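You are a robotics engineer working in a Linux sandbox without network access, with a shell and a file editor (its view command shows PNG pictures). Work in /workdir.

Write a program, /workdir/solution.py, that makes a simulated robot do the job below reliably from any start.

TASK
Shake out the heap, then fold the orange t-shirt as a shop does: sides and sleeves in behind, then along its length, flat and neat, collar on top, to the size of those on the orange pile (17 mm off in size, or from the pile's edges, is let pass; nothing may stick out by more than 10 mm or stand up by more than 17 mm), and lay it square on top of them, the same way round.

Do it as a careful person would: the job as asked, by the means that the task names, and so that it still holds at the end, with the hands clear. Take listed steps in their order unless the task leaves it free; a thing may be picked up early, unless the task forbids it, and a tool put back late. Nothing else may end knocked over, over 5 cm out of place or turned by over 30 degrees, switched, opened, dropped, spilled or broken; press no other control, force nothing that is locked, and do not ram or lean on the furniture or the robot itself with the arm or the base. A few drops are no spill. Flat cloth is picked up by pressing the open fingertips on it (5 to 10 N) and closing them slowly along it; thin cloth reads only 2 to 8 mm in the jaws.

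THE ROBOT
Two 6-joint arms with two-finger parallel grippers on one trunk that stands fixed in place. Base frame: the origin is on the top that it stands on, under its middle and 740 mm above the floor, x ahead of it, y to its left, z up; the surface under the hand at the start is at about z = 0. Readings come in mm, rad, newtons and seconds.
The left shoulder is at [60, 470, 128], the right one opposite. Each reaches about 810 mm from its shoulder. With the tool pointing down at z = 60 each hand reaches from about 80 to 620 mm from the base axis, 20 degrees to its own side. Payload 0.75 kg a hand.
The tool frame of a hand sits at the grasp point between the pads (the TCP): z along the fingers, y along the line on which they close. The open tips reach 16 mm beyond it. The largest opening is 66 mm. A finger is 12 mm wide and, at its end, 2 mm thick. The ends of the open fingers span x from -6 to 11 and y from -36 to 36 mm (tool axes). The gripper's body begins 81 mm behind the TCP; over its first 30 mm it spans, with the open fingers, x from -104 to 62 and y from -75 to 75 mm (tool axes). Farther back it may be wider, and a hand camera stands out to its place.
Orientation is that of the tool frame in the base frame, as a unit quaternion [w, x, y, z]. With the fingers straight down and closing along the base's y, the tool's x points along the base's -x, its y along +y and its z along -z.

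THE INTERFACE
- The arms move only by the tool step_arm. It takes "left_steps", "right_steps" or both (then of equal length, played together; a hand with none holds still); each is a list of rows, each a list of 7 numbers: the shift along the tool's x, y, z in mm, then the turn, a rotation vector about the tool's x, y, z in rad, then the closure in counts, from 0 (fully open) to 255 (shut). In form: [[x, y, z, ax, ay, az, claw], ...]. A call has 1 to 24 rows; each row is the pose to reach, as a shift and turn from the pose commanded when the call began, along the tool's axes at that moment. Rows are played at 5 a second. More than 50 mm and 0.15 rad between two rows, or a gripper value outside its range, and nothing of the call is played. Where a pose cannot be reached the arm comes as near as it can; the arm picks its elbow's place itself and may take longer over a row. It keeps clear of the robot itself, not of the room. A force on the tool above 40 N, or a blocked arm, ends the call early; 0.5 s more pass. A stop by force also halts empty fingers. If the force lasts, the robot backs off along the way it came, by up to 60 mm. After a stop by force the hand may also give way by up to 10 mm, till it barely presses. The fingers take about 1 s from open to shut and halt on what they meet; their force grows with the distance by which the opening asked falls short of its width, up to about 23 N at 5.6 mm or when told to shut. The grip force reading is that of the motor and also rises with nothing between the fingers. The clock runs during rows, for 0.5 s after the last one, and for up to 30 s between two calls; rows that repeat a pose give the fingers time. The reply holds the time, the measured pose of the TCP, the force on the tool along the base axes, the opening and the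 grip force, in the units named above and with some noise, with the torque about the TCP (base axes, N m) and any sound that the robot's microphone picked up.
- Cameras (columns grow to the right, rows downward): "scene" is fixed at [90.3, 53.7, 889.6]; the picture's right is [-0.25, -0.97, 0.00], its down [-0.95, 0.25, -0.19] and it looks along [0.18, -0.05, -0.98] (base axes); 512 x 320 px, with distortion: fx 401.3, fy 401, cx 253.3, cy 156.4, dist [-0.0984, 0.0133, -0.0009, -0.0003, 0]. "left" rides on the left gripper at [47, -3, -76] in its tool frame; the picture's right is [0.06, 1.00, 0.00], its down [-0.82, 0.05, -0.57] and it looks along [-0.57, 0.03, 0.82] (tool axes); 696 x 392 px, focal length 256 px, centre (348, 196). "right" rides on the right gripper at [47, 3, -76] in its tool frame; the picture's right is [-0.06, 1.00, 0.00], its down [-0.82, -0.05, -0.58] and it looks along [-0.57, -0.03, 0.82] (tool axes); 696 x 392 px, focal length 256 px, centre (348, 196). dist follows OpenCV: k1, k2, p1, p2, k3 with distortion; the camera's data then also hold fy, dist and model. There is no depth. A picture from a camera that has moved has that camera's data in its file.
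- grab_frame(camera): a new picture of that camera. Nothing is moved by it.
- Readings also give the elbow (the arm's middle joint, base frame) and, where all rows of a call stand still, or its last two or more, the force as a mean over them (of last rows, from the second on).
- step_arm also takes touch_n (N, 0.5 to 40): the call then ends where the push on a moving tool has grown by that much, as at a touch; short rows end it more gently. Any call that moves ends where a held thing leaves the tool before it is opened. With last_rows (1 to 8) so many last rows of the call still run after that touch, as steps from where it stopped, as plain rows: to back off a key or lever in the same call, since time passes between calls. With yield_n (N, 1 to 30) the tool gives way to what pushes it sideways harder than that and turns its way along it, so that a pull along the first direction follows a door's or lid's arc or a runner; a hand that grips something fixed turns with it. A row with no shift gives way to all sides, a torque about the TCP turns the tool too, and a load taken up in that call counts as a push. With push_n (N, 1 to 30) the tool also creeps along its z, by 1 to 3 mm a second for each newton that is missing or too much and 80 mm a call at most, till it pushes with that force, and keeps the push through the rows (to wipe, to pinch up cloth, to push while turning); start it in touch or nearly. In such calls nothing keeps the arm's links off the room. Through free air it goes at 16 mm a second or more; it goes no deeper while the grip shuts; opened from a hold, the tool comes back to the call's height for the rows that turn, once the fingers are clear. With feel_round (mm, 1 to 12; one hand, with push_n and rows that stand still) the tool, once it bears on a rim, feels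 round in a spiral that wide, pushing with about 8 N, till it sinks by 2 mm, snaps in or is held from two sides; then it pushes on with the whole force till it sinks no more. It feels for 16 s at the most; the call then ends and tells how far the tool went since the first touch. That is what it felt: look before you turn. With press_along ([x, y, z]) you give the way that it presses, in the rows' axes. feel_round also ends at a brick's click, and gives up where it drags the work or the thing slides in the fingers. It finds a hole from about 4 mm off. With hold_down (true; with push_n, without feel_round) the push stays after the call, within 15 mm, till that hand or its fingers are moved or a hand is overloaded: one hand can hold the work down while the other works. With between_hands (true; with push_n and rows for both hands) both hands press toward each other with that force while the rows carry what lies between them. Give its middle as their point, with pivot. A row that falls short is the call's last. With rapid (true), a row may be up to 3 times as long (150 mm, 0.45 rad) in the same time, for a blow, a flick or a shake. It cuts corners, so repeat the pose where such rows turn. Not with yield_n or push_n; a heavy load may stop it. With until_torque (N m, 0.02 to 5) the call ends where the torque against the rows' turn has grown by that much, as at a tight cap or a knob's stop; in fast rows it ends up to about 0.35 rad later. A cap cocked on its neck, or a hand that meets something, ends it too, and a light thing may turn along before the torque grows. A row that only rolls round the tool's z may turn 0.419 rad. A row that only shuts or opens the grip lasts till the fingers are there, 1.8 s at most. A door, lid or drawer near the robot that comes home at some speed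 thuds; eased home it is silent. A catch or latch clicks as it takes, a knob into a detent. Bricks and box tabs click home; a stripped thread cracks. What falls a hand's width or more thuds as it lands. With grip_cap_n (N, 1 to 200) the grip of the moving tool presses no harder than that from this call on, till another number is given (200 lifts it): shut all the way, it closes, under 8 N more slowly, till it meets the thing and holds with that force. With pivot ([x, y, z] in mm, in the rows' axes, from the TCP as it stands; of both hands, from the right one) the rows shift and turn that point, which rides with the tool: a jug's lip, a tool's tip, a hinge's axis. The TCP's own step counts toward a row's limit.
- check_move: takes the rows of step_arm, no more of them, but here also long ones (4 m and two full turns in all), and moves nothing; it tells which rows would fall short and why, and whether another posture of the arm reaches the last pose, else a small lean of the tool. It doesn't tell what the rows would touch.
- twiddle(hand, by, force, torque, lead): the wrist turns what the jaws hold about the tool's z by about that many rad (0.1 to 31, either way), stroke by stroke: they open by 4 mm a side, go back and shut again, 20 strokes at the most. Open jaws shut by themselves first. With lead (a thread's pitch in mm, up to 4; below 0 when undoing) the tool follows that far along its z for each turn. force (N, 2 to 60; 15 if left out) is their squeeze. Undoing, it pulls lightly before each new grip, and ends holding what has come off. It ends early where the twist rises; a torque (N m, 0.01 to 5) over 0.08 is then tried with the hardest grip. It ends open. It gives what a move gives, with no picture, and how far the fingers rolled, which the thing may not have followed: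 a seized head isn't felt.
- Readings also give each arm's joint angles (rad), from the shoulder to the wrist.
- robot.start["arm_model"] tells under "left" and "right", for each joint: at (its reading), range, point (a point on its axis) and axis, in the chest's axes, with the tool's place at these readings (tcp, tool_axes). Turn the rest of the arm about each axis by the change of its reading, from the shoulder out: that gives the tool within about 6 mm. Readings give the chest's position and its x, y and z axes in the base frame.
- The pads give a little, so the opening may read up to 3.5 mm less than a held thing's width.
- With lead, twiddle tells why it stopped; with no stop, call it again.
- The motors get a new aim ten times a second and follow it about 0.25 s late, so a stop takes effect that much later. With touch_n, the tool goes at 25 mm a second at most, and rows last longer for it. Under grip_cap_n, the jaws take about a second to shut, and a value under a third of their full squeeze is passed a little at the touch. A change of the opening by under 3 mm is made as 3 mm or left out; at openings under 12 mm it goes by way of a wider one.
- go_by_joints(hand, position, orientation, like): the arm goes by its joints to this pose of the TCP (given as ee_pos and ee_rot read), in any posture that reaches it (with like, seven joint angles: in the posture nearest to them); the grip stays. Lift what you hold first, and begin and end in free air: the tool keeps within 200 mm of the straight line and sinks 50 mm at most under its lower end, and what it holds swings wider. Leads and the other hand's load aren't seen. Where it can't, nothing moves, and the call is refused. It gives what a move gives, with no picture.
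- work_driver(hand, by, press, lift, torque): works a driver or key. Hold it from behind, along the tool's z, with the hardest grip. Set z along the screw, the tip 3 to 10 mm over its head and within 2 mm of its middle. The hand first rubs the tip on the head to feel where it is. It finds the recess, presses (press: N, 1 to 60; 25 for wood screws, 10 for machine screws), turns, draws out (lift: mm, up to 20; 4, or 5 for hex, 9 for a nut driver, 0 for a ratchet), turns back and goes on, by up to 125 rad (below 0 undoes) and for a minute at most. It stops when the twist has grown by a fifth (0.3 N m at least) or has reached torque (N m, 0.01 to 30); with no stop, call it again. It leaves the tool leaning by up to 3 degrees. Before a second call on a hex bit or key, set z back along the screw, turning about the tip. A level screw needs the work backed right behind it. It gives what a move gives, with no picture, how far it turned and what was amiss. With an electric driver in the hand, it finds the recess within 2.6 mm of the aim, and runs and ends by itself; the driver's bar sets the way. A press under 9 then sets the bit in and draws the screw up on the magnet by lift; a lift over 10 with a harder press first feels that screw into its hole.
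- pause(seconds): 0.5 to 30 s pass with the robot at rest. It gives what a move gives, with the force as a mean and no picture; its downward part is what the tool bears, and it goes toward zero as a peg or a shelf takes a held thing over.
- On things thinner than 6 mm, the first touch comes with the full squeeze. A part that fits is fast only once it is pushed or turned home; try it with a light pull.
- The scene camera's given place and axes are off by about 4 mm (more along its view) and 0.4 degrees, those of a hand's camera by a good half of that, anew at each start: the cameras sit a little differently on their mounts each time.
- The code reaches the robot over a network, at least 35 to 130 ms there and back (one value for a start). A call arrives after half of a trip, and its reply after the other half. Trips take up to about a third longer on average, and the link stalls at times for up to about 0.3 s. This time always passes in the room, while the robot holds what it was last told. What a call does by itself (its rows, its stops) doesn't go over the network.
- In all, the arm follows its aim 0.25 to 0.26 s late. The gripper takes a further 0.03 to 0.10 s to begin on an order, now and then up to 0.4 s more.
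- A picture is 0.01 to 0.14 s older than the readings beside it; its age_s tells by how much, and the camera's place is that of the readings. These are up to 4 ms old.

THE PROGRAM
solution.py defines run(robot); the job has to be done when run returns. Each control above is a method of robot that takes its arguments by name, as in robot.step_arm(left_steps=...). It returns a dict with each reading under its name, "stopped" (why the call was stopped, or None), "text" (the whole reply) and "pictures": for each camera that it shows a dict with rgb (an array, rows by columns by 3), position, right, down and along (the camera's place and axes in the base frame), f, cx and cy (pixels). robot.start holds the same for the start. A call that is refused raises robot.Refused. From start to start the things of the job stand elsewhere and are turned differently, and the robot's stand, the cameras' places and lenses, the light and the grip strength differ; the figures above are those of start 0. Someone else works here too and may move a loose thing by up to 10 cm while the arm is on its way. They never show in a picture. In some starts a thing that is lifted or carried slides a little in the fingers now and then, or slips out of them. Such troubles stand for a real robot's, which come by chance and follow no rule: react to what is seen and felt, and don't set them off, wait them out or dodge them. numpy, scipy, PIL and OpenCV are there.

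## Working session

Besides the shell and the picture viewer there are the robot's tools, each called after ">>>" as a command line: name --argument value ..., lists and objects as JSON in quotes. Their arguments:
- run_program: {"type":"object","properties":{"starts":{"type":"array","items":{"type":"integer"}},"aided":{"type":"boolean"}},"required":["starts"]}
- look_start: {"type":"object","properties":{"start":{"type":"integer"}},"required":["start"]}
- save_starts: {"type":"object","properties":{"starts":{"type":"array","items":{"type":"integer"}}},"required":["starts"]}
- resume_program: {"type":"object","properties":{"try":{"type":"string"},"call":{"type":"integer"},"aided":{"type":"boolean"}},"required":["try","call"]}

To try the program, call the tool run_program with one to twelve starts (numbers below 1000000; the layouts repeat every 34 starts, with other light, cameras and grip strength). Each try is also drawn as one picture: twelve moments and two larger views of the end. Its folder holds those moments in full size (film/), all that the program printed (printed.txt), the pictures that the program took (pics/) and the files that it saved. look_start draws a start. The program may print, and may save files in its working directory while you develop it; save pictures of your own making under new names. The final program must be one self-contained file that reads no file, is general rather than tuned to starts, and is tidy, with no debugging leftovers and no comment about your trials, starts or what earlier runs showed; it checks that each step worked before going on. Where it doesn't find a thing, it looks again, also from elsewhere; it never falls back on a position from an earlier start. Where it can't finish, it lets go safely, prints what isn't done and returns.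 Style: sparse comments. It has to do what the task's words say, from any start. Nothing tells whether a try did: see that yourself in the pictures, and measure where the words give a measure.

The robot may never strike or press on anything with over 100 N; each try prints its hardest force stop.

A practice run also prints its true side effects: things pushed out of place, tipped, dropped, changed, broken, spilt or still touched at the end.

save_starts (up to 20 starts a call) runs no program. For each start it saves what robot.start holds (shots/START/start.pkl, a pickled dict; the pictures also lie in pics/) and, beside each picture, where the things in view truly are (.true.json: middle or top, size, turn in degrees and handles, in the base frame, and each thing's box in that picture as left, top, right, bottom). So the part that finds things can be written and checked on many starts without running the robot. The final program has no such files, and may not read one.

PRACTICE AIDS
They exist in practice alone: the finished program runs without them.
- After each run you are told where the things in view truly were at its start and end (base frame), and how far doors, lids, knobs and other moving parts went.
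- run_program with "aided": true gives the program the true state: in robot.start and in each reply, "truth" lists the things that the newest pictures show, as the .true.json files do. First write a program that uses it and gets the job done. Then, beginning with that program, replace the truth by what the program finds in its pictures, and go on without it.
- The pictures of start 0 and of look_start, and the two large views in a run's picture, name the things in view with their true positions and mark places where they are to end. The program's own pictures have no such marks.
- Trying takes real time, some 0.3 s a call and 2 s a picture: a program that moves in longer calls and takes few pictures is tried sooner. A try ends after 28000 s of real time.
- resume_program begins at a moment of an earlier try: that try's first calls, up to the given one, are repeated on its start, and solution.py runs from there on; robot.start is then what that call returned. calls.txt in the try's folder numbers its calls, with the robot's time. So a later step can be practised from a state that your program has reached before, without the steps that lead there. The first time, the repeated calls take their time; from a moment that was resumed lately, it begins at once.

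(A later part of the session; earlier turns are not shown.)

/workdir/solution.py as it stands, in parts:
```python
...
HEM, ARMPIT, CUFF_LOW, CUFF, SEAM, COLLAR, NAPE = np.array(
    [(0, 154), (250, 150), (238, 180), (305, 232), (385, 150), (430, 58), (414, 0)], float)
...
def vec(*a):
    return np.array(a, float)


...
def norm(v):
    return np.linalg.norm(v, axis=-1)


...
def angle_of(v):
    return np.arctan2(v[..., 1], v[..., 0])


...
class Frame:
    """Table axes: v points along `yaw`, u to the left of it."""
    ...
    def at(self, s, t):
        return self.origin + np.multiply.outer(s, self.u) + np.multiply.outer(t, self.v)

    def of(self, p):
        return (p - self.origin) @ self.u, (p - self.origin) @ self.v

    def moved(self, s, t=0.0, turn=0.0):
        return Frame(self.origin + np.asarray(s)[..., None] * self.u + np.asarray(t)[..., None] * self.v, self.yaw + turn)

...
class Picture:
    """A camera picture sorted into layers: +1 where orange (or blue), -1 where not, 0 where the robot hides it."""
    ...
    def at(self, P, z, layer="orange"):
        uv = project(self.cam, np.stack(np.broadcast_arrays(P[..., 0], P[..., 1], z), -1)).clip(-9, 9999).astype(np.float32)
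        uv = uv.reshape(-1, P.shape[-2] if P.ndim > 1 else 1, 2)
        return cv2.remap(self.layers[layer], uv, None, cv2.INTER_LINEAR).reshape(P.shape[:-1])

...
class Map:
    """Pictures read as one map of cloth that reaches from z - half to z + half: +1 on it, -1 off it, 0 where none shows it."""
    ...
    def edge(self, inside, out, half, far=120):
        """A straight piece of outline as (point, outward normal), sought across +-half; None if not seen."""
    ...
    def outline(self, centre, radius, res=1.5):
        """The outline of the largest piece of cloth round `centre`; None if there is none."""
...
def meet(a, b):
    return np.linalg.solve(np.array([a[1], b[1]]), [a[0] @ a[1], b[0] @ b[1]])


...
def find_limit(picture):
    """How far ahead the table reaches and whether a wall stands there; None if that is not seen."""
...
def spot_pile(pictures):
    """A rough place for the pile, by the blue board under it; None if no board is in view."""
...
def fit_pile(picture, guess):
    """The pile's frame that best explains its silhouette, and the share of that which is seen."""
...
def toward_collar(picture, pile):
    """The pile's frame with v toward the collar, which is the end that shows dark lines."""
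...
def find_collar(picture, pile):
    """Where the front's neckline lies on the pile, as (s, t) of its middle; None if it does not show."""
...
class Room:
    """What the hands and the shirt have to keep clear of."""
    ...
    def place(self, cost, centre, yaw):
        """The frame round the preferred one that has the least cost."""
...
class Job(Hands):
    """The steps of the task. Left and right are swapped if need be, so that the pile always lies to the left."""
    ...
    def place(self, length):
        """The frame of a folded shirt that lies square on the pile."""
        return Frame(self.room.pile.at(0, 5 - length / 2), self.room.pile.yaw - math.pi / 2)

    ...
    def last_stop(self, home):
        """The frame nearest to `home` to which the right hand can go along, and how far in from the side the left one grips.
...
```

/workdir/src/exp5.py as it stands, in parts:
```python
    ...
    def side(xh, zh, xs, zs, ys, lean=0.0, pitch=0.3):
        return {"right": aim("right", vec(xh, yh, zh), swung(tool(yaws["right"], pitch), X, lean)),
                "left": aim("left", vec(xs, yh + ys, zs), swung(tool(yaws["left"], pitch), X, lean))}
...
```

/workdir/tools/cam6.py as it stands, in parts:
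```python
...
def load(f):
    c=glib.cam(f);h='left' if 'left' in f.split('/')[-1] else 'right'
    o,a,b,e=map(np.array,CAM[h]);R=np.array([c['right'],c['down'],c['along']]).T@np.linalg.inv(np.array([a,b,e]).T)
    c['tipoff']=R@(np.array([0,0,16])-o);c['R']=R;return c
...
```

View /tmp/h766.png

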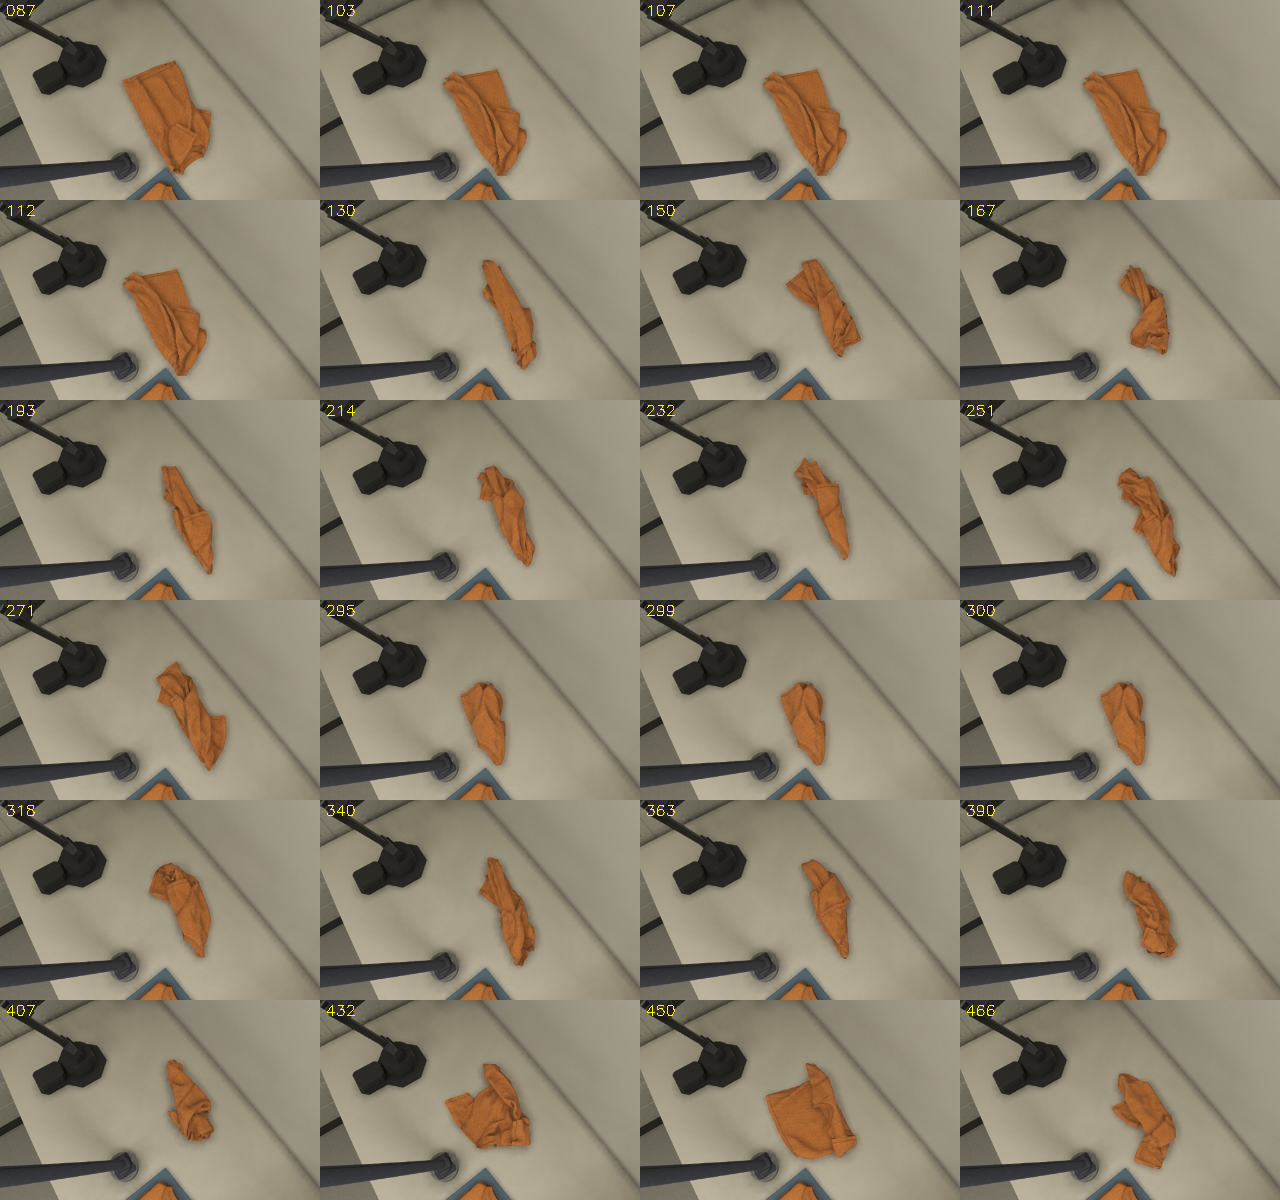

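View /tmp/h772.png

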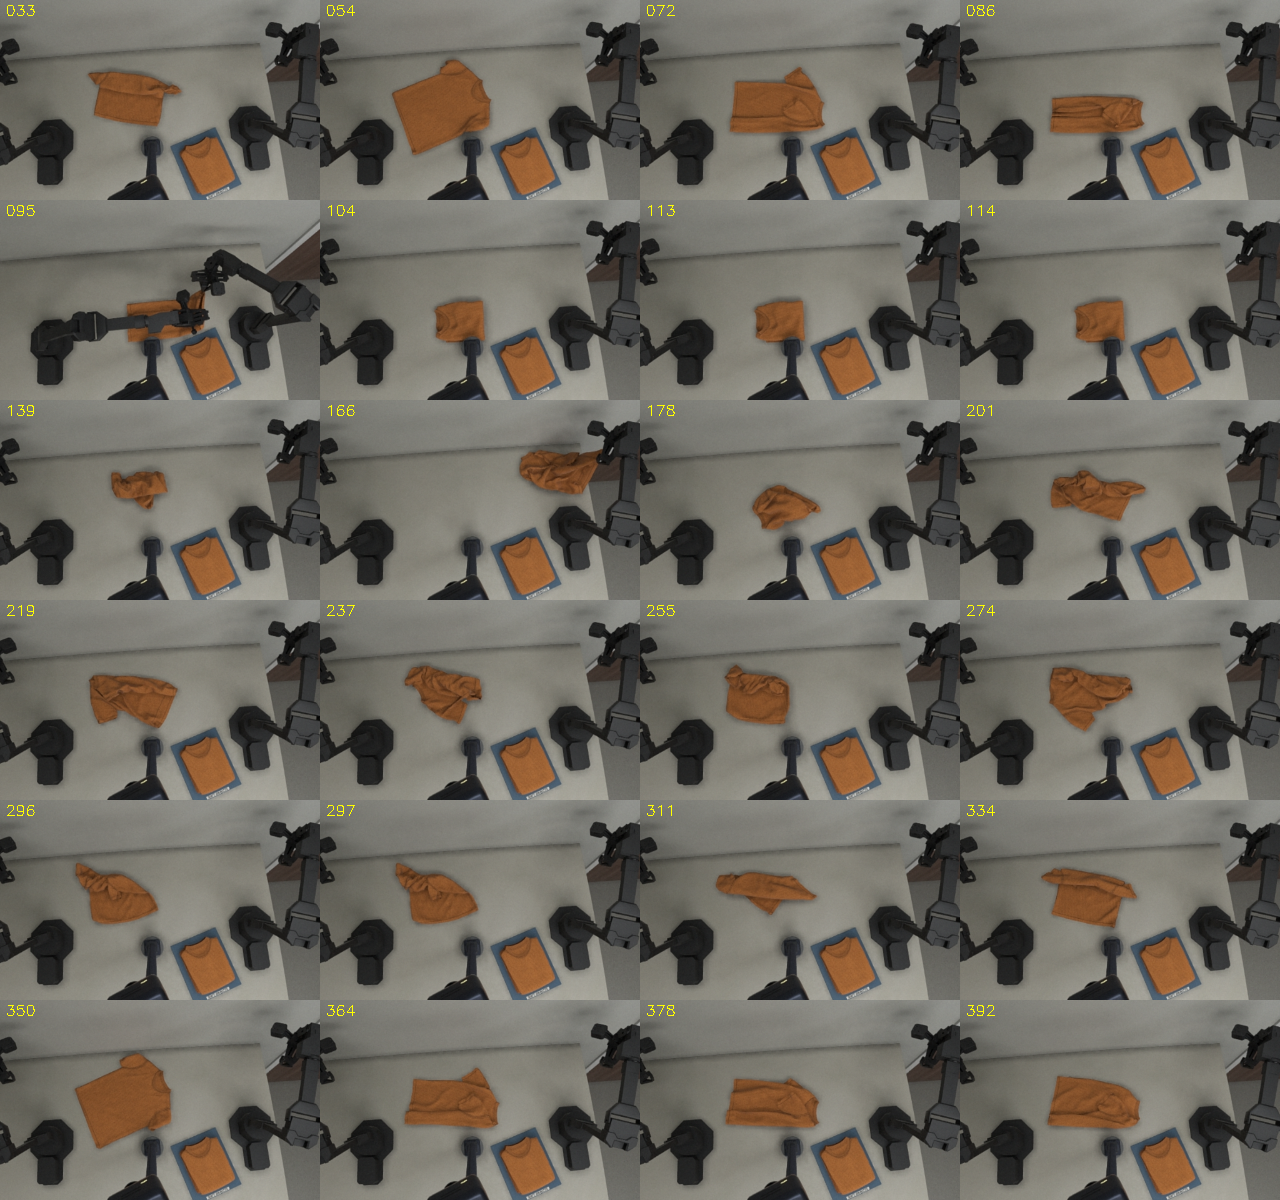

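View /tmp/h778.png

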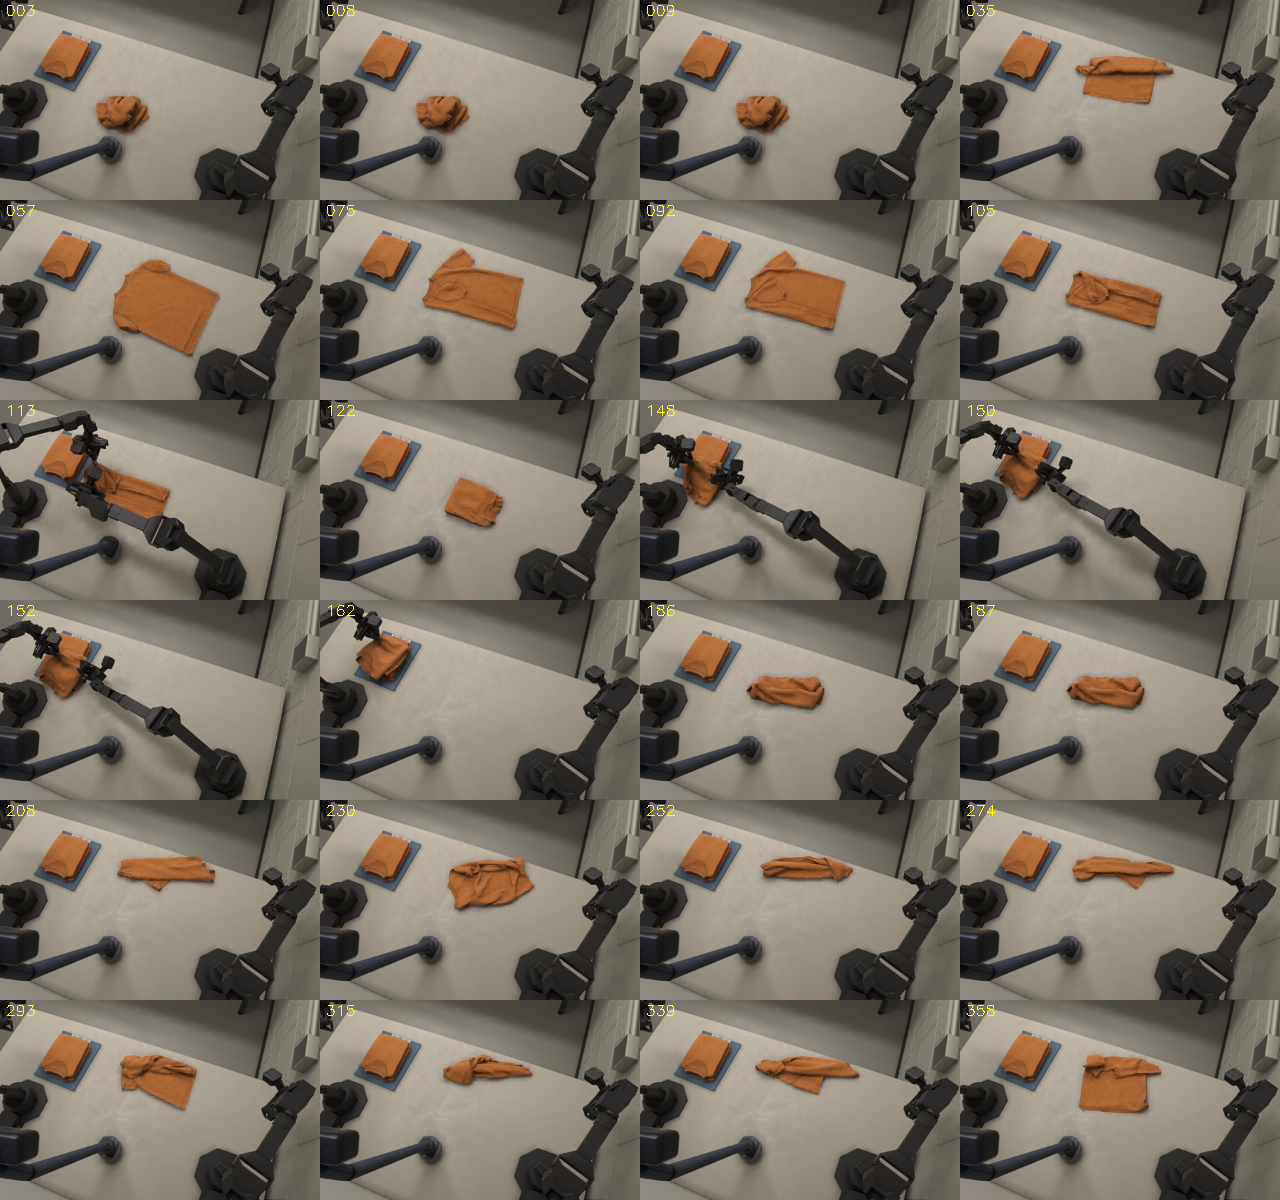

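```bash
cd /workdir; python3 - <<'E'
import cv2,glob,numpy as np,re
ims=[]
for s in (748,763,775,778):
    fs=sorted(glob.glob(f'runs/039_start{s}/pics/*.png'))
    import json
    out=[]
    for f in fs:
        if 'scene' in f: continue
        j=json.load(open(f[:-4]+'.json'))
        if j['position'][2]>380 and int(f.split('/')[-1][:3])>60: out.append(f)
    print(s,out)
    for f in out[:2]:
        im=cv2.imread(f)[40:392,150:550].copy(); cv2.putText(im,f"{s}/{f.split('/')[-1][:3]}",(5,25),0,0.8,(0,255,255),2); ims.append(im)
while len(ims)%4: ims.append(np.zeros_like(ims[0]))
cv2.imwrite('/tmp/t.png',np.vstack([np.hstack(ims[i:i+4]) for i in range(0,len(ims),4)]))
E
sed -n 149,226p solution.py; sed -n 264,356p solution.py; sed -n 820,907p solution.py; cat runs/039_start778/pics/358_scene.json
```

```text
748 ['runs/039_start748/pics/131_right.png', 'runs/039_start748/pics/312_right.png']
763 ['runs/039_start763/pics/275_right.png', 'runs/039_start763/pics/393_left.png']
775 ['runs/039_start775/pics/136_right.png', 'runs/039_start775/pics/382_right.png']
778 ['runs/039_start778/pics/170_left.png', 'runs/039_start778/pics/232_right.png']
class Arms:
    """Base-frame motion on top of step_arm. When mirrored, left and right swap in all that is read and sent."""

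    def __init__(self, robot):
        self.robot, self.now = robot, robot.start
        self.flip, self.name = vec(1, 1, 1), {h: h for h in HANDS}
        self.cmd = {h: self.measured(h, OPEN if self.opening(h) > 30 else SHUT) for h in HANDS}

    def mirror(self):
        m = vec(1, -1, 1)
        other = dict(zip(HANDS, HANDS[::-1]))
        self.flip, self.name = self.flip * m, {h: self.name[other[h]] for h in HANDS}
        self.cmd = {other[h]: Pose(P.tip * m, P.R * np.outer(m, m), P.grip) for h, P in self.cmd.items()}

    def read(self, h, what):
        return np.array(self.now[f"{self.name[h]}_{what}"], float)

    def measured(self, h, grip=SHUT):
        R = Rotation.from_quat(np.roll(self.read(h, "ee_rot"), -1)).as_matrix() * np.outer(self.flip, self.flip)
        return Pose(self.read(h, "ee_pos") * self.flip + TIP * R[:, 2], R, grip)

    def tip(self, h):
        return self.measured(h).tip

    def force(self, h):
        return self.read(h, "force") * self.flip

    def opening(self, h):
        return float(self.read(h, "opening"))

    def picture(self, camera):
        camera = self.name.get(camera, camera)
        cam = dict(self.robot.grab_frame(camera=camera)["pictures"][camera])
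        return {**cam, **{k: np.array(cam[k], float) * self.flip for k in ("position", "right", "down", "along")}}

    def rows(self, legs, step, turn):
        """Cuts legs ({hand: Pose}, with an optional least row count "n") into rows."""
        hands = [h for h in HANDS if any(h in leg for leg in legs)]
        at, rows = {h: self.cmd[h] for h in hands}, []
        for leg in legs:
            to = {h: leg.get(h, at[h]) for h in hands}
            n = max([leg.get("n", 1)] + [math.ceil(max(
                norm(to[h].tcp - at[h].tcp) / step, norm(turn_between(at[h].R, to[h].R)) / turn) - 1e-6) for h in hands])
            rows += [{h: at[h].toward(to[h], (k + 1) / n) for h in hands} for k in range(n)]
            at = to
        return rows

    def go(self, *legs, **options):
        """Plays the legs; False if the arms were stopped or fell short."""
        step, turn = (135, 0.4) if options.get("rapid") else (44, 0.135)
        rows = [{h: within_reach(h, P) for h, P in row.items()} for row in self.rows(legs, step, turn)]
        rows = self.rows(rows, step + 4, turn + 0.01)
        return all(self.play(rows[k:k + 24], **options) for k in range(0, len(rows), 24))

    def play(self, rows, **options):
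        steps = {}
        for h in rows[0]:
            c = self.cmd[h]
            steps[self.name[h] + "_steps"] = [
                [*map(float, c.R.T @ (r[h].tcp - c.tcp) * self.flip),
                 *map(float, turn_between(c.R, r[h].R) * self.flip * self.flip[1]), int(round(r[h].grip))] for r in rows]
        way = options.get("press_along", vec(0, 0, 1))
        if "press_along" in options:
            options["press_along"] = [float(v) for v in way * self.flip]
        self.now = self.robot.step_arm(**steps, **options)
        stopped, text = self.now["stopped"], self.now["text"]
        short = [int(k) for k in re.findall(r"out of reach[^\n]*?row (\d+)", text)]
        for h in rows[0]:
            last = rows[min(short) - 1 if short else -1][h]
            if stopped or self.name[h] + " hand out of reach" in text:
                last = self.measured(h, last.grip)
            elif "push_n" in options:
                down = last.R @ way
                last = last.but(by=down * (self.tip(h)[2] - 9 - last.tip[2]) / down[2])
            self.cmd[h] = last
        return not (stopped or short)


class Picture:
    """A camera picture sorted into layers: +1 where orange (or blue), -1 where not, 0 where the robot hides it."""

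    def __init__(self, cam):
        self.cam = cam
        rgb = cv2.GaussianBlur(cam["rgb"].astype(np.float32), (0, 0), 0.7) + 3
        warm, bright = np.log(rgb[..., 0] / rgb[..., 2]), rgb.max(-1)
        light = np.percentile(bright, 85)
        plain = (bright > 0.45 * light) & (warm > -0.25) & (warm < 0.5)
        warm -= np.median(warm[plain]) if plain.sum() > 500 else 0.1
        orange, blue = np.clip((warm - 0.45) / 0.25, -1, 1), np.clip((-warm - 0.25) / 0.12, -1, 1)
        dark = (bright < 0.36 * light) & (orange < 0.5) & ((blue < 0.5) | (bright < 0.2 * light))
        dark = cv2.dilate(cv2.morphologyEx(dark.astype(np.uint8), cv2.MORPH_OPEN, np.ones((3, 3))), np.ones((5, 5)))
        seen = 1 - dark.astype(np.float32)
        self.layers = {"orange": orange * seen, "blue": blue * seen, "seen": seen, "light": np.log(rgb[..., 0])}

    def at(self, P, z, layer="orange"):
        uv = project(self.cam, np.stack(np.broadcast_arrays(P[..., 0], P[..., 1], z), -1)).clip(-9, 9999).astype(np.float32)
        uv = uv.reshape(-1, P.shape[-2] if P.ndim > 1 else 1, 2)
        return cv2.remap(self.layers[layer], uv, None, cv2.INTER_LINEAR).reshape(P.shape[:-1])

    def lifted(self, P, z, to):
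        """Where the sight lines to points at height z pass the height `to`."""
        eye = self.cam["position"]
        return eye[:2] + (P - eye[:2]) * (eye[2] - to) / (eye[2] - z)


class Map:
    """Pictures read as one map of cloth that reaches from z - half to z + half: +1 on it, -1 off it, 0 where none shows it."""

    def __init__(self, pictures, z, half=0.0, pile=None):
        self.pictures, self.z, self.half, self.pile = list(pictures), z, half, pile

    def at(self, P, layer="orange"):
        found, unseen = np.zeros(P.shape[:-1], np.float32), np.ones(P.shape[:-1], bool)
        for picture in self.pictures:
            value, seen = picture.at(P, self.z, layer), picture.at(P, self.z, "seen") > 0.99
            if self.half and layer == "orange":
                value = np.minimum(*(picture.at(P, self.z + k * self.half) for k in (-1, 1)))
            if self.pile and layer == "orange":
                size = (self.pile.origin, self.pile.yaw, PILE + 38)
                value[np.maximum(depth_in(P, *size), depth_in(picture.lifted(P, self.z, PILE_TOP), *size)) > 0] = -1
            found[unseen & seen] = value[unseen & seen]
            unseen &= ~seen
        return found

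    def add(self, picture, centre):
        """Adds a hand's picture, its camera turned so that it agrees with the others round `centre`."""
        P, cam = patch(centre, 200, 5.0), picture.cam
        known = self.at(P)

        def agreement(turn):
            Q = Rotation.from_rotvec(turn).as_matrix()
            picture.cam = {**cam, **{k: Q @ cam[k] for k in ("right", "down", "along")}}
            return (picture.at(P, self.z) * known - abs(picture.at(P, self.z) * known)).sum() - 3e3 * turn @ turn

        agreement(climb(agreement, (0, 0, 0), (0.04, 0.04, 0.04))[0])
        self.pictures.append(picture)

    def shows(self, P):
        return self.at(P, "seen") > 0.5

    def rim(self, inside, out, far=120):
        """Where the cloth ends on the way from `inside` along `out`; None if that is not seen."""
        s = self.at(inside + np.arange(0, far, 1.0)[:, None] * out)
        off = np.flatnonzero(np.convolve(s < -0.3, np.ones(6), "valid") == 6)
        on = np.flatnonzero(s[:off[0]] > 0.2) if len(off) else []
        if not len(on) or off[0] - on[-1] > 8:
            return None
        return inside + (on[-1] + off[0]) / 2 * out

    def edge(self, inside, out, half, far=120):
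        """A straight piece of outline as (point, outward normal), sought across +-half; None if not seen."""
        along = left_of(out)
        found = [self.rim(inside + s * along, out, far) for s in np.linspace(-half, half, 21)]
        found = np.array([p - inside for p in found if p is not None]).reshape(-1, 2)
        if len(found) < 8:
            return None
        s, d = found @ along, found @ out
        i, j = np.triu_indices(len(s), 3)
        slope = np.median((d[j] - d[i]) / (s[j] - s[i]))
        return inside + np.median(d - slope * s) * out, unit(out - slope * along)

    def outline(self, centre, radius, res=1.5):
        """The outline of the largest piece of cloth round `centre`; None if there is none."""
        mask = cv2.morphologyEx((self.at(patch(centre, radius, res)) > 0).astype(np.uint8), cv2.MORPH_OPEN, np.ones((3, 3)))
        largest = max(cv2.findContours(mask, cv2.RETR_EXTERNAL, cv2.CHAIN_APPROX_NONE)[0], key=cv2.contourArea, default=None)
        if largest is None or cv2.contourArea(largest) * res**2 < 2500:
            return None
        return largest[:, 0, ::-1] * res - radius + centre


class Overlay:
    def grab(self, view, sites, lift=30, force=5):
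        """Grips at the sites and lifts. Gives, by hand, the edge point beside the tips and how far inside it they shut."""
        todo, grips = dict(sites), {}
        for attempt in range(3):
            ways = {h: todo[h].ways() if h in todo else leanings(self.cmd[h].tip, self.cmd[h].R, most=0) for h in sites}
            if self.room.strain(ways).min() > 150:
                raise Failed("the cloth lies out of reach")
            poses = {h: P.but(grip=counts(todo[h].width)) for h, P in self.room.best(ways).items() if h in todo}
            self.hover({h: P.but(by=xyz(self.offset[h], 0)) for h, P in poses.items()})
            edges = {h: self.locate(h, view, s, attempt == 0) if view else s.edge + self.offset[h] for h, s in todo.items()}
            self.press_and_shut({h: P.but(by=xyz(edges[h] - todo[h].edge, 0)) for h, P in poses.items()}, force + attempt)
            for h, s in todo.items():
                depth = (self.tip(h)[:2] - edges[h]) @ s.inward
                grips[h] = self.tip(h)[:2] - depth * s.inward, depth
            self.go({h: within_reach(h, Pose(xyz(self.cmd[h].tip, s.z + lift), self.cmd[h].R)) for h, s in todo.items()})
            self.holding |= {h for h, s in todo.items() if self.opening(h) >= (s.thick if attempt < 2 else 1.2)}
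            todo = {h: s for h, s in todo.items() if h not in self.holding}
            if not todo:
                return grips
            for h, s in todo.items():
                s.width, s.depth, s.lean = min(s.width + 6, 64), s.depth + (12 if self.opening(h) >= 1.2 else 4), (0.3, 0.0, 0.0)[attempt]
                if s.facing:
                    along = left_of(s.inward)
                    s.edge = s.edge + 8 * np.sign((corner(view, s.edge, 45) - s.edge) @ along) * along
            partly = [h for h in todo if self.opening(h) >= 1.2]
            if partly:
                self.move({h: self.cmd[h].but(by=(0, 0, 14 - lift)) for h in partly})
                self.release({h: -todo[h].inward for h in partly})
        raise Failed("the fingers did not get the cloth")

    def release(self, outward, width=32, back=32):
        """Opens the jaws, the lower finger staying where it is, and draws them out level."""
        self.holding -= set(outward)
        opened = {}
        for h, d in outward.items():
            P = self.cmd[h]
            eased = max(self.tip(h)[2] - P.tip[2] - 3, 0) if self.force(h)[2] > 9 else 0
            opened[h] = P.but(grip=counts(width), by=xyz(3 * d, eased) + 0.4 * width * P.R[2, 1] * P.R[:, 1])
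        clear = {}
        for h, P in opened.items():
            tip = P.tip + xyz(back * outward[h], 10)
            if self.room.off_board(tip[:2]) < 22:
                tip[2] = max(tip[2], np.interp(self.room.off_board(tip[:2]), (0, 22), (72, 35)))
            clear[h] = self.aim(h, tip, P.R, P.grip)
        self.go({**opened, "n": 2}, self.room.apart({**clear, "n": 3}))
        self.rise(outward)

    def let_go(self, hands):
        self.holding -= set(hands)
        self.go({**{h: self.cmd[h].but(grip=OPEN, by=(0, 0, 3)) for h in hands}, "n": 2})
        self.rise(hands)

    def brace(self, hands):
        """Raises the aims by as much as the arms would sink at their next move."""
        sink = {h: norm((self.cmd[h].tip - SHOULDER[h])[:2]) / 29 + self.tip(h)[2] - self.cmd[h].tip[2] for h in hands}
        self.go({h: self.cmd[h].but(by=(0, 0, max(z, 0))) for h, z in sink.items()})

    def rise(self, hands):
        up = {}
        for h in hands:
            P = self.cmd[h]
            out = (P.tip - SHOULDER[h])[:2]
            up[h] = self.aim(h, P.tip + xyz(unit(out) * np.interp(norm(out), (120, 170, 700, 770), (50, 0, 0, -60)), 90), P.R, P.grip)
        self.go(self.room.apart(up))

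    def shake(self, *shifts):
        top = {h: self.cmd[h] for h in HANDS}
        self.move(*[{h: P.but(by=by) for h, P in top.items()} for by in (*shifts, (0, 0, 0), (0, 0, 0))], rapid=True)

    def span(self):
        return (self.tip("left") - self.tip("right")) * (1, 1, 0)

    def stretch(self, limit, step):
        """Draws the hands apart until they stay behind their aim as the cloth pulls; gives the distance that it allows."""
        def widen(by):
            self.move({h: self.cmd[h].but(by=SIDE[h] * by / 2 * unit(self.span())) for h in HANDS})
            return by

        apart, least = norm((self.cmd["left"].tip - self.cmd["right"].tip)[:2]), math.inf
        while apart < limit - 1:
            apart += widen(min(30 if least == math.inf else step, limit - apart))
            behind = apart - norm(self.span())
            if behind > least + 2.7:
                return apart + widen(-16)
            least = min(least, behind)
        return apart


{"position": [-105.4, -254.6, 1065.3], "right": [0.348, -0.9375, 0.0], "down": [-0.8715, -0.3235, -0.3686], "along": [0.3455, 0.1283, -0.9296], "f": 401.3, "cx": 253.3, "cy": 156.4, "fy": 401.0, "dist": [-0.0984, 0.0133, -0.0009, -0.0003, 0], "model": "radial", "age_s": 0.035}
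```

View /tmp/t.png

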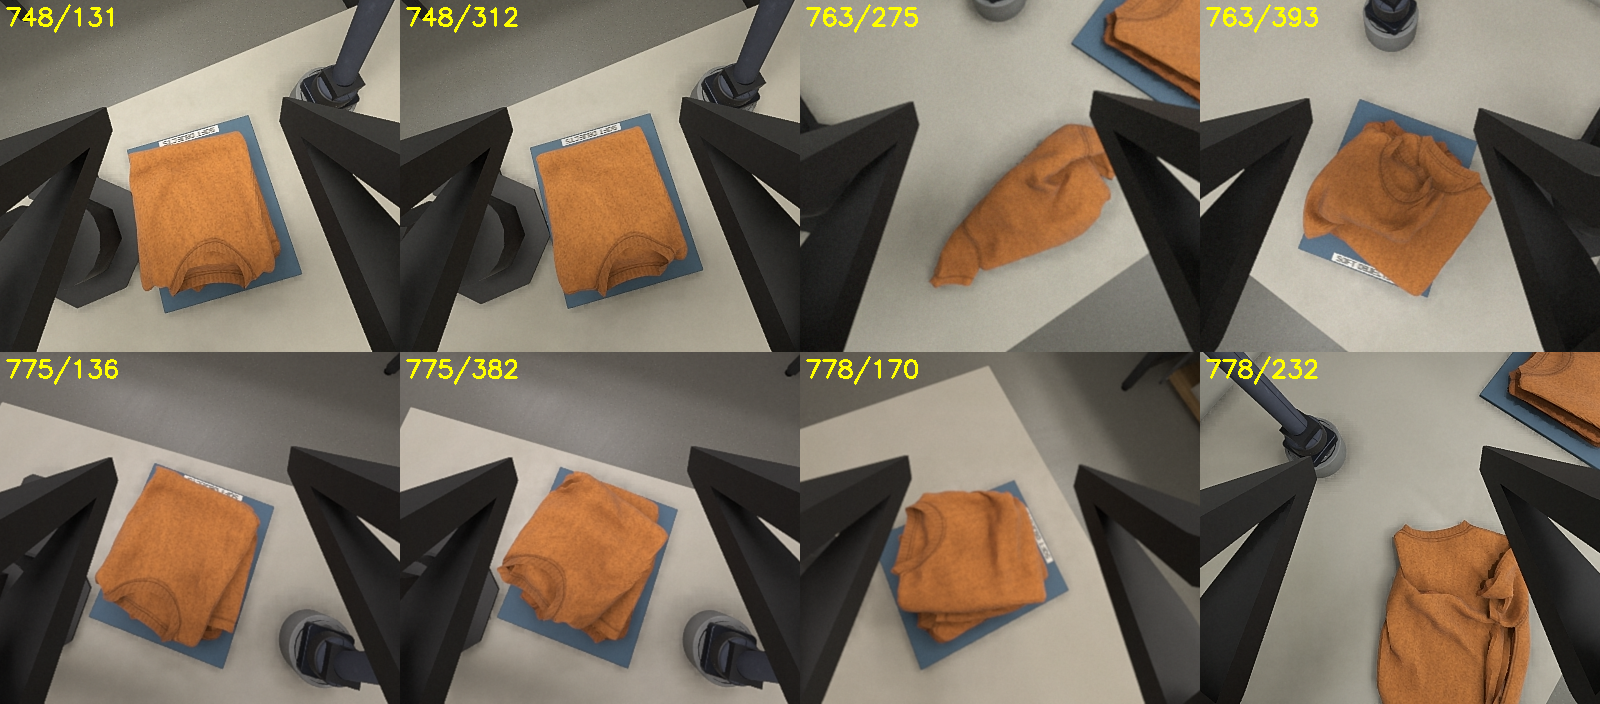

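```bash
cd /workdir; cat > /tmp/rep.py <<'E'
import sys,glob,json,cv2,numpy as np,math
sys.path.insert(0,'/workdir')
import solution as S
def cam(f,flip):
    j=json.load(open(f[:-4]+'.json')); j['rgb']=cv2.imread(f)[...,::-1]
    for k in ("position","right","down","along"): j[k]=np.array(j[k],float)*(1,flip,1)
    return j
for s,flip,n in ((778,1,(293,358,230,208)),(766,-1,(87,432,450)),(772,-1,(219,255,274,296,334))):
    for k in n:
        p=S.Picture(cam(f'runs/039_start{s}/pics/{k:03d}_scene.png',flip))
        pile=S.spot_pile([p])
        view=S.Map([p],4.0,0,pile); outline=view.outline(S.vec(280,-80),480)
        hull, found = cv2.approxPolyDP(cv2.convexHull(outline.astype(np.float32)), 3, True)[:, 0].astype(float), []
        import itertools
        for a, b in itertools.permutations(hull, 2):
            F = S.Frame((a + b) / 2, S.angle_of(b - a))
            if not 260 < S.norm(b - a) < 340 or F.of(outline)[0].min() < -40: continue
            hem = view.edge(F.at(45, 0), -F.u, 125, 80)
            sides = [view.edge(F.at(36, q * 110), q * F.v, 20, 80) for q in (-1, 1)]
            if hem and all(sides) and max(abs(side[1] @ hem[1]) for side in sides) < 0.5:
                corners = [S.meet(hem, side) for side in sides]
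                gaps = [S.norm(outline - p).min() for p in (*corners, *np.linspace(*corners, 7))]
                found.append((round(max(gaps) + abs(S.norm(corners[0] - corners[1]) - 2 * S.HEM[1]) / 2,1),round(max(gaps)),round(S.norm(corners[0] - corners[1]))))
        print(s,k,sorted(found)[:2])
E
OMP_NUM_THREADS=1 python3 /tmp/rep.py; ls runs/039_start775/pics | grep scene.png | tr '\n' ' '; python3 - <<'E'
import cv2,glob,numpy as np
ims=[]
def add(s,ks):
    for k in ks:
        im=cv2.imread(f'/workdir/runs/039_start{s}/pics/{k}_scene.png'); cv2.putText(im,f"{s}/{k}",(5,15),0,0.5,(0,255,255),1); ims.append(im)
fs=[f.split('/')[-1][:3] for f in sorted(glob.glob('/workdir/runs/039_start775/pics/*scene.png'))]
add(775,[k for k in fs if int(k)<136][-4:])
add(775,fs[-4:])
add(778,['148','150','152','162'])
cv2.imwrite('/tmp/t2.png',np.vstack([np.hstack(ims[i:i+4]) for i in range(0,len(ims),4)]))
E
```

```text
778 293 [(np.float64(43.2), 26, 343), (np.float64(47.6), 25, 353)]
778 358 [(np.float64(22.4), 21, 305), (np.float64(23.2), 10, 282)]
778 230 [(np.float64(46.5), 23, 354)]
778 208 []
766 87 []
766 432 [(np.float64(64.9), 47, 273)]
766 450 [(np.float64(41.4), 32, 290), (np.float64(42.6), 20, 263)]
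772 219 [(np.float64(35.8), 30, 319)]
772 255 [(np.float64(21.8), 19, 303), (np.float64(22.7), 20, 302)]
772 274 [(np.float64(22.7), 21, 311)]
772 296 [(np.float64(25.7), 20, 320), (np.float64(32.2), 30, 312)]
772 334 [(np.float64(8.6), 8, 307)]
000_scene.png 002_scene.png 003_scene.png 009_scene.png 010_scene.png 033_scene.png 053_scene.png 071_scene.png 085_scene.png 093_scene.png 102_scene.png 113_scene.png 115_scene.png 117_scene.png 127_scene.png 153_scene.png 154_scene.png 173_scene.png 177_scene.png 178_scene.png 198_scene.png 228_scene.png 244_scene.png 259_scene.png 274_scene.png 289_scene.png 304_scene.png 315_scene.png 326_scene.png 336_scene.png 361_scene.png 363_scene.png 365_scene.png 374_scene.png 
```

View /tmp/t2.png

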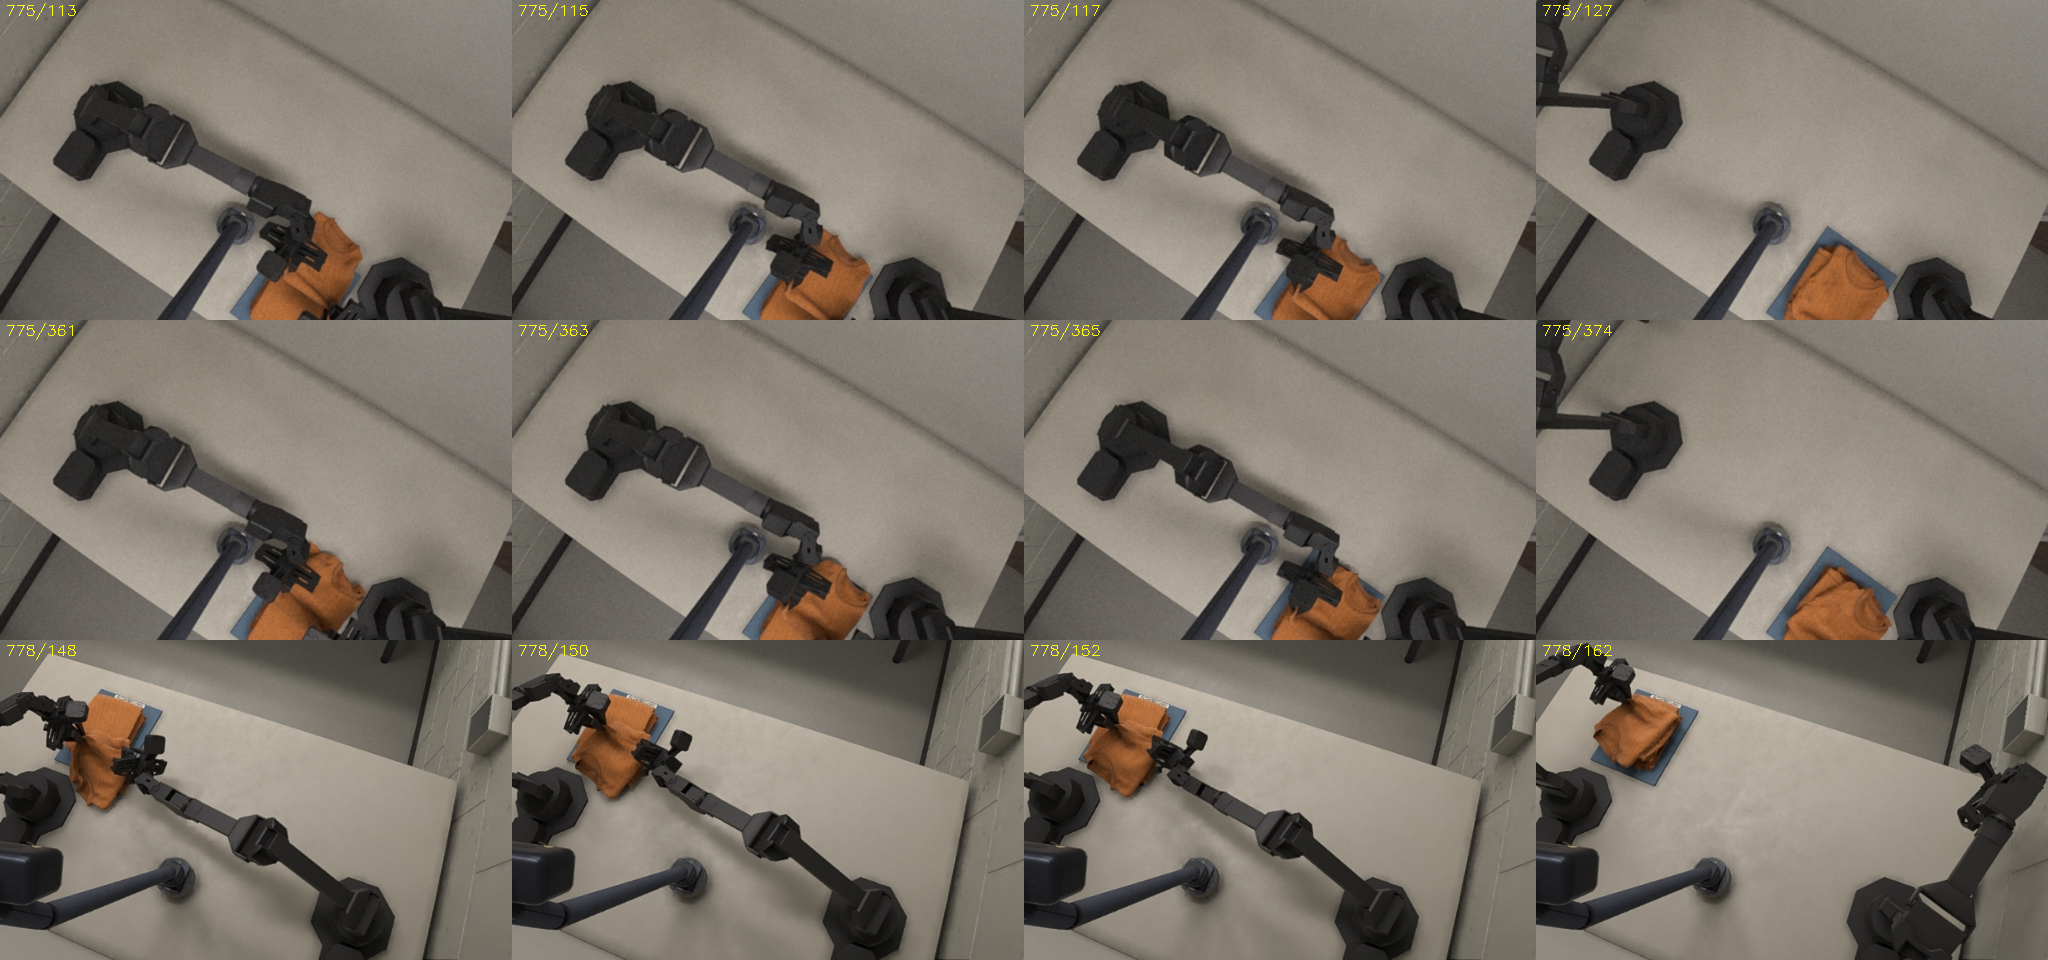

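```bash
cd /workdir; cat > /tmp/rep2.py <<'E'
import sys,glob,json,cv2,numpy as np,math,types
sys.path.insert(0,'/workdir')
import solution as S
def cam(f,flip):
    j=json.load(open(f[:-4]+'.json')); j['rgb']=cv2.imread(f)[...,::-1]
    for k in ("position","right","down","along"): j[k]=np.array(j[k],float)*(1,flip,1)
    return j
for d in sorted(glob.glob('runs/039_start*'))+sorted(glob.glob('runs/038_start*'))+sorted(glob.glob('runs/037_start*'))+sorted(glob.glob('runs/036_start*')):
  try:
    fs=sorted(glob.glob(d+'/pics/*.png'))
    hand=[f for f in fs if 'scene' not in f and not f.split('/')[-1].startswith('000') and json.load(open(f[:-4]+'.json'))['position'][2]>375]
    first=[f for f in hand if int(f.split('/')[-1][:3])<22]
    f0=None
    for f in first:
        flip=1 if 'left' in f else -1
        p=S.Picture(cam(f,flip)); pile=S.spot_pile([p])
        if pile and pile.origin[1]>0: f0=f; P0=p; pl=pile; fl=flip
    flip=fl
    pile=S.toward_collar(P0,S.fit_pile(P0,pl)[0])
    sc=S.Picture(cam([f for f in fs if 'scene' in f and f>f0][0],flip))
    job=S.Job.__new__(S.Job); job.room=S.Room(); job.room.pile=pile
    fitted,share=S.fit_pile(sc,pile)
    if share>0.3 and S.norm(fitted.origin-pile.origin)<60: job.room.pile=fitted
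    job.room.limit,job.room.wall=S.find_limit(sc) or (560,True)
    home=job.place(226).moved(0,0,0.02)
    stop,inset=job.last_stop(home)
    far=job.far
    s,t=home.of(stop.origin)
    out=[]
    pos0=np.array(json.load(open(f0[:-4]+'.json'))['position'])
    for f in hand:
        if int(f.split('/')[-1][:3])>90 and S.norm(np.array(json.load(open(f[:-4]+'.json'))['position'])-pos0)<25:
            pic=S.Picture(cam(f,flip))
            o=S.Map([pic],62).outline(pile.origin,380)
            H=S.Frame(pile.at(0,5-113),pile.yaw-math.pi/2)
            a,b=H.of(o); b=b*far
            col=S.find_collar(pic,pile)
            def side(s0): 
                m=abs(a-s0)<8
                return (round(b[m].min()),round(b[m].max())) if m.any() else None
            out.append((f.split('/')[-1][:3],side(35),side(180),None if col is None else (round(col[0]*np.sign(pile.u@H.v)*far),round(col[1]))))
    print(d[5:],'pile',job.room.pile.origin.round(),round(job.room.pile.yaw,2),'far',far,'stop',round(s),round(t*far),'turn',round(far*(stop.yaw-home.yaw),2),'inset',inset,out,flush=True)
  except Exception as e: print(d,'ERR',repr(e))
E
OMP_NUM_THREADS=1 timeout 100 python3 /tmp/rep2.py; sed -n 386,401p solution.py;  sed -n 543,560p solution.py
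```

```text
039_start748 pile [ 92. 254.] 0.1 far -1 stop 0 0 turn -0.0 inset 32 [('131', (-87, 102), (-85, 119), (15, 46)), ('312', (-85, 87), (-90, 102), (-7, 52))]
039_start751 pile [154. 212.] -0.12 far -1 stop 0 0 turn -0.0 inset 32 [('127', (-96, 94), (-95, 94), (-14, 47))]
039_start754 pile [308. 348.] 3.05 far 1 stop 30 -24 turn 0.03 inset 32 []
039_start757 pile [ 68. 208.] 0.03 far -1 stop 0 0 turn -0.0 inset 32 [('103', (-70, 90), (-67, 98), (13, 22)), ('133', (-69, 116), (-67, 114), (33, 36))]
039_start760 pile [324. 251.] -3.05 far 1 stop 0 0 turn 0.0 inset 32 [('146', (-90, 96), (-93, 102), (11, 52))]
039_start763 pile [262. 194.] -2.86 far 1 stop 0 0 turn 0.0 inset 32 [('393', (-119, 108), (-84, 122), (60, 25))]
039_start766 pile [  7. 204.] -0.07 far -1 stop 0 0 turn -0.0 inset 32 [('109', (-79, 82), (-83, 85), (0, 40))]
039_start769 pile [314. 378.] 0.35 far -1 stop 0 0 turn -0.0 inset 32 []
039_start772 pile [-94. 240.] -0.34 far -1 stop 139 -48 turn 0.08 inset 58 []
039_start775 pile [-66. 228.] 0.04 far -1 stop 24 -14 turn 0.05 inset 32 [('136', (-95, 94), (-102, 112), (19, 45)), ('382', (-102, 97), (-87, 119), (63, 19))]
039_start778 pile [324. 384.] 3.11 far 1 stop 60 -49 turn 0.06 inset 32 [('170', (-96, 93), (-83, 97), None)]
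039_start781 pile [-26. 234.] -0.01 far -1 stop 0 0 turn -0.0 inset 32 [('131', (-104, 97), (-99, 103), (7, 49))]
038_start716 pile [ 17. 251.] 0.05 far -1 stop 0 0 turn -0.0 inset 32 []
038_start717 pile [150. 206.] -0.12 far -1 stop 0 0 turn -0.0 inset 32 [('155', (-89, 97), (-85, 118), (26, 43))]
038_start721 pile [318. 150.] 3.02 far 1 stop 0 0 turn 0.0 inset 32 []
038_start726 pile [324. 255.] -3.05 far 1 stop 0 0 turn 0.0 inset 32 [('173', (-98, 99), (-101, 92), (1, 51))]
038_start729 pile [248. 194.] -2.86 far 1 stop 0 0 turn 0.0 inset 32 [('189', (-91, 83), (-89, 86), (4, 39))]
038_start732 pile [ -2. 206.] -0.1 far -1 stop 0 0 turn -0.0 inset 32 [('155', (-93, 96), (-96, 103), (-7, 40))]
038_start735 pile [308. 366.] -2.72 far 1 stop 75 -61 turn 0.08 inset 32 [('145', (-83, 79), (-86, 82), (-6, 41))]
038_start736 pile [326. 126.] 2.91 far 1 stop 0 0 turn 0.0 inset 32 []
runs/038_start738 ERR TypeError("'>' not supported between instances of 'str' and 'NoneType'")
038_start739 pile [-83. 214.] -0.07 far -1 stop 65 -23 turn 0.04 inset 58 [('168', (-90, 97), (-101, 120), (5, 51)), ('188', (-82, 81), (-85, 87), (0, 31))]
038_start745 pile [186. 215.] -0.32 far -1 stop 0 0 turn -0.0 inset 32 [('153', (-90, 90), (-84, 109), (-6, 37))]
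038_start746 pile [366. 153.] 2.71 far 1 stop 0 0 turn 0.0 inset 32 [('175', (-97, 89), (-97, 98), (5, 51))]
037_start682 pile [  4. 249.] 0.04 far -1 stop 0 0 turn -0.0 inset 32 [('158', (-97, 96), (-120, 86), (-37, 38))]
037_start686 pile [321. 336.] 3.05 far 1 stop 22 -18 turn 0.02 inset 32 []
037_start687 pile [322. 149.] 3.02 far 1 stop 0 0 turn 0.0 inset 32 []
037_start689 pile [ 70. 217.] 0.01 far -1 stop 0 0 turn -0.0 inset 32 [('153', (-83, 102), (-85, 97), (13, 41))]
037_start695 pile [250. 189.] -2.86 far 1 stop 0 0 turn 0.0 inset 32 []
037_start700 pile [358. 296.] 3.16 far 1 stop 7 -6 turn 0.01 inset 32 [('178', (-94, 99), (-91, 108), (17, 50))]
037_start702 pile [344. 136.] 2.92 far 1 stop 0 0 turn 0.0 inset 32 []
037_start704 pile [-94. 243.] -0.35 far -1 stop 139 -48 turn 0.08 inset 58 [('175', (-85, 108), (-84, 123), None), ('195', (-84, 81), (-84, 91), (7, 37))]
037_start705 pile [-76. 200.] -0.07 far -1 stop 65 -23 turn 0.04 inset 58 [('164', (-84, 95), (-87, 127), (40, 63)), ('184', (-84, 80), (-85, 89), (2, 23))]
037_start708 pile [360. 386.] -3.04 far 1 stop 75 -61 turn 0.08 inset 32 [('188', (-88, 94), (-103, 77), (-19, 35))]
037_start709 pile [ 40. 239.] -0.14 far -1 stop 0 0 turn -0.0 inset 32 [('156', (-91, 103), (-98, 102), (-6, 66)), ('175', (-84, 79), (-83, 90), (6, 31))]
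037_start712 pile [353. 143.] 2.7 far 1 stop 0 0 turn 0.0 inset 32 []
def follow(before, after, F, guess, first, last, doubt):
    """Where the cloth between two stations along F has gone from one map to the next, expected within `doubt` of the guess."""
    s, t = np.meshgrid(np.arange(first, last, 3.0), np.arange(-130, 131, 3.0))
    known = before.at(F.at(s, t))

    def frame(x):
        return guess.moved(x[0], x[1], (x[1] - x[2]) / 200)

    def score(x):
        both = known * after.at(frame(x).at(s, t))
        return (both - abs(both)).sum() - 20 * norm(vec(x[0], x[1], x[2] - x[1]) / doubt) ** 2

    starts = [(0, t * doubt[1], t * doubt[1] + k * doubt[2]) for t in (-1, 0, 1) for k in (-1.5, 0, 1.5)]
    return frame(climb(score, max(starts, key=lambda x: score(vec(*x))), (12, 12, 12))[0])


def find_collar(picture, pile):
    """Where the front's neckline lies on the pile, as (s, t) of its middle; None if it does not show."""
    P = patch(pile.at(0, 70), 135, 1.0, pile.yaw)[55:215]
    light, cloth = picture.at(P, LAID_TOP, "light"), (picture.at(P, LAID_TOP) > 0.5).astype(np.uint8)
    lines = (cv2.GaussianBlur(light, (0, 0), 3.5) - cv2.GaussianBlur(light, (0, 0), 1.2)).clip(-0.02, 0.02) * cv2.erode(cloth, np.ones((13, 13)))
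    a, best = np.linspace(-1.15, 1.15, 40), (0.012, None)
    for half, depth, yaw in itertools.product((54, 60), (50, 60, 70), (-0.2, 0, 0.2)):
        arc = Frame((20, 75), yaw).at(half * np.sin(a), depth * (1 - np.cos(a))).round().astype(int)
        shape = np.zeros((81, 151), np.float32)
        shape[tuple(arc.T)] = 1 / len(a)
        fit = cv2.matchTemplate(lines, shape, cv2.TM_CCORR)
        k = np.unravel_index(fit.argmax(), fit.shape)
        if fit[k] > best[0]:
            best = fit[k], pile.of(P[k[0] + 20, k[1] + (arc[0, 1] + arc[-1, 1]) // 2])
    return best[1]


def roughness(picture, pile):
```

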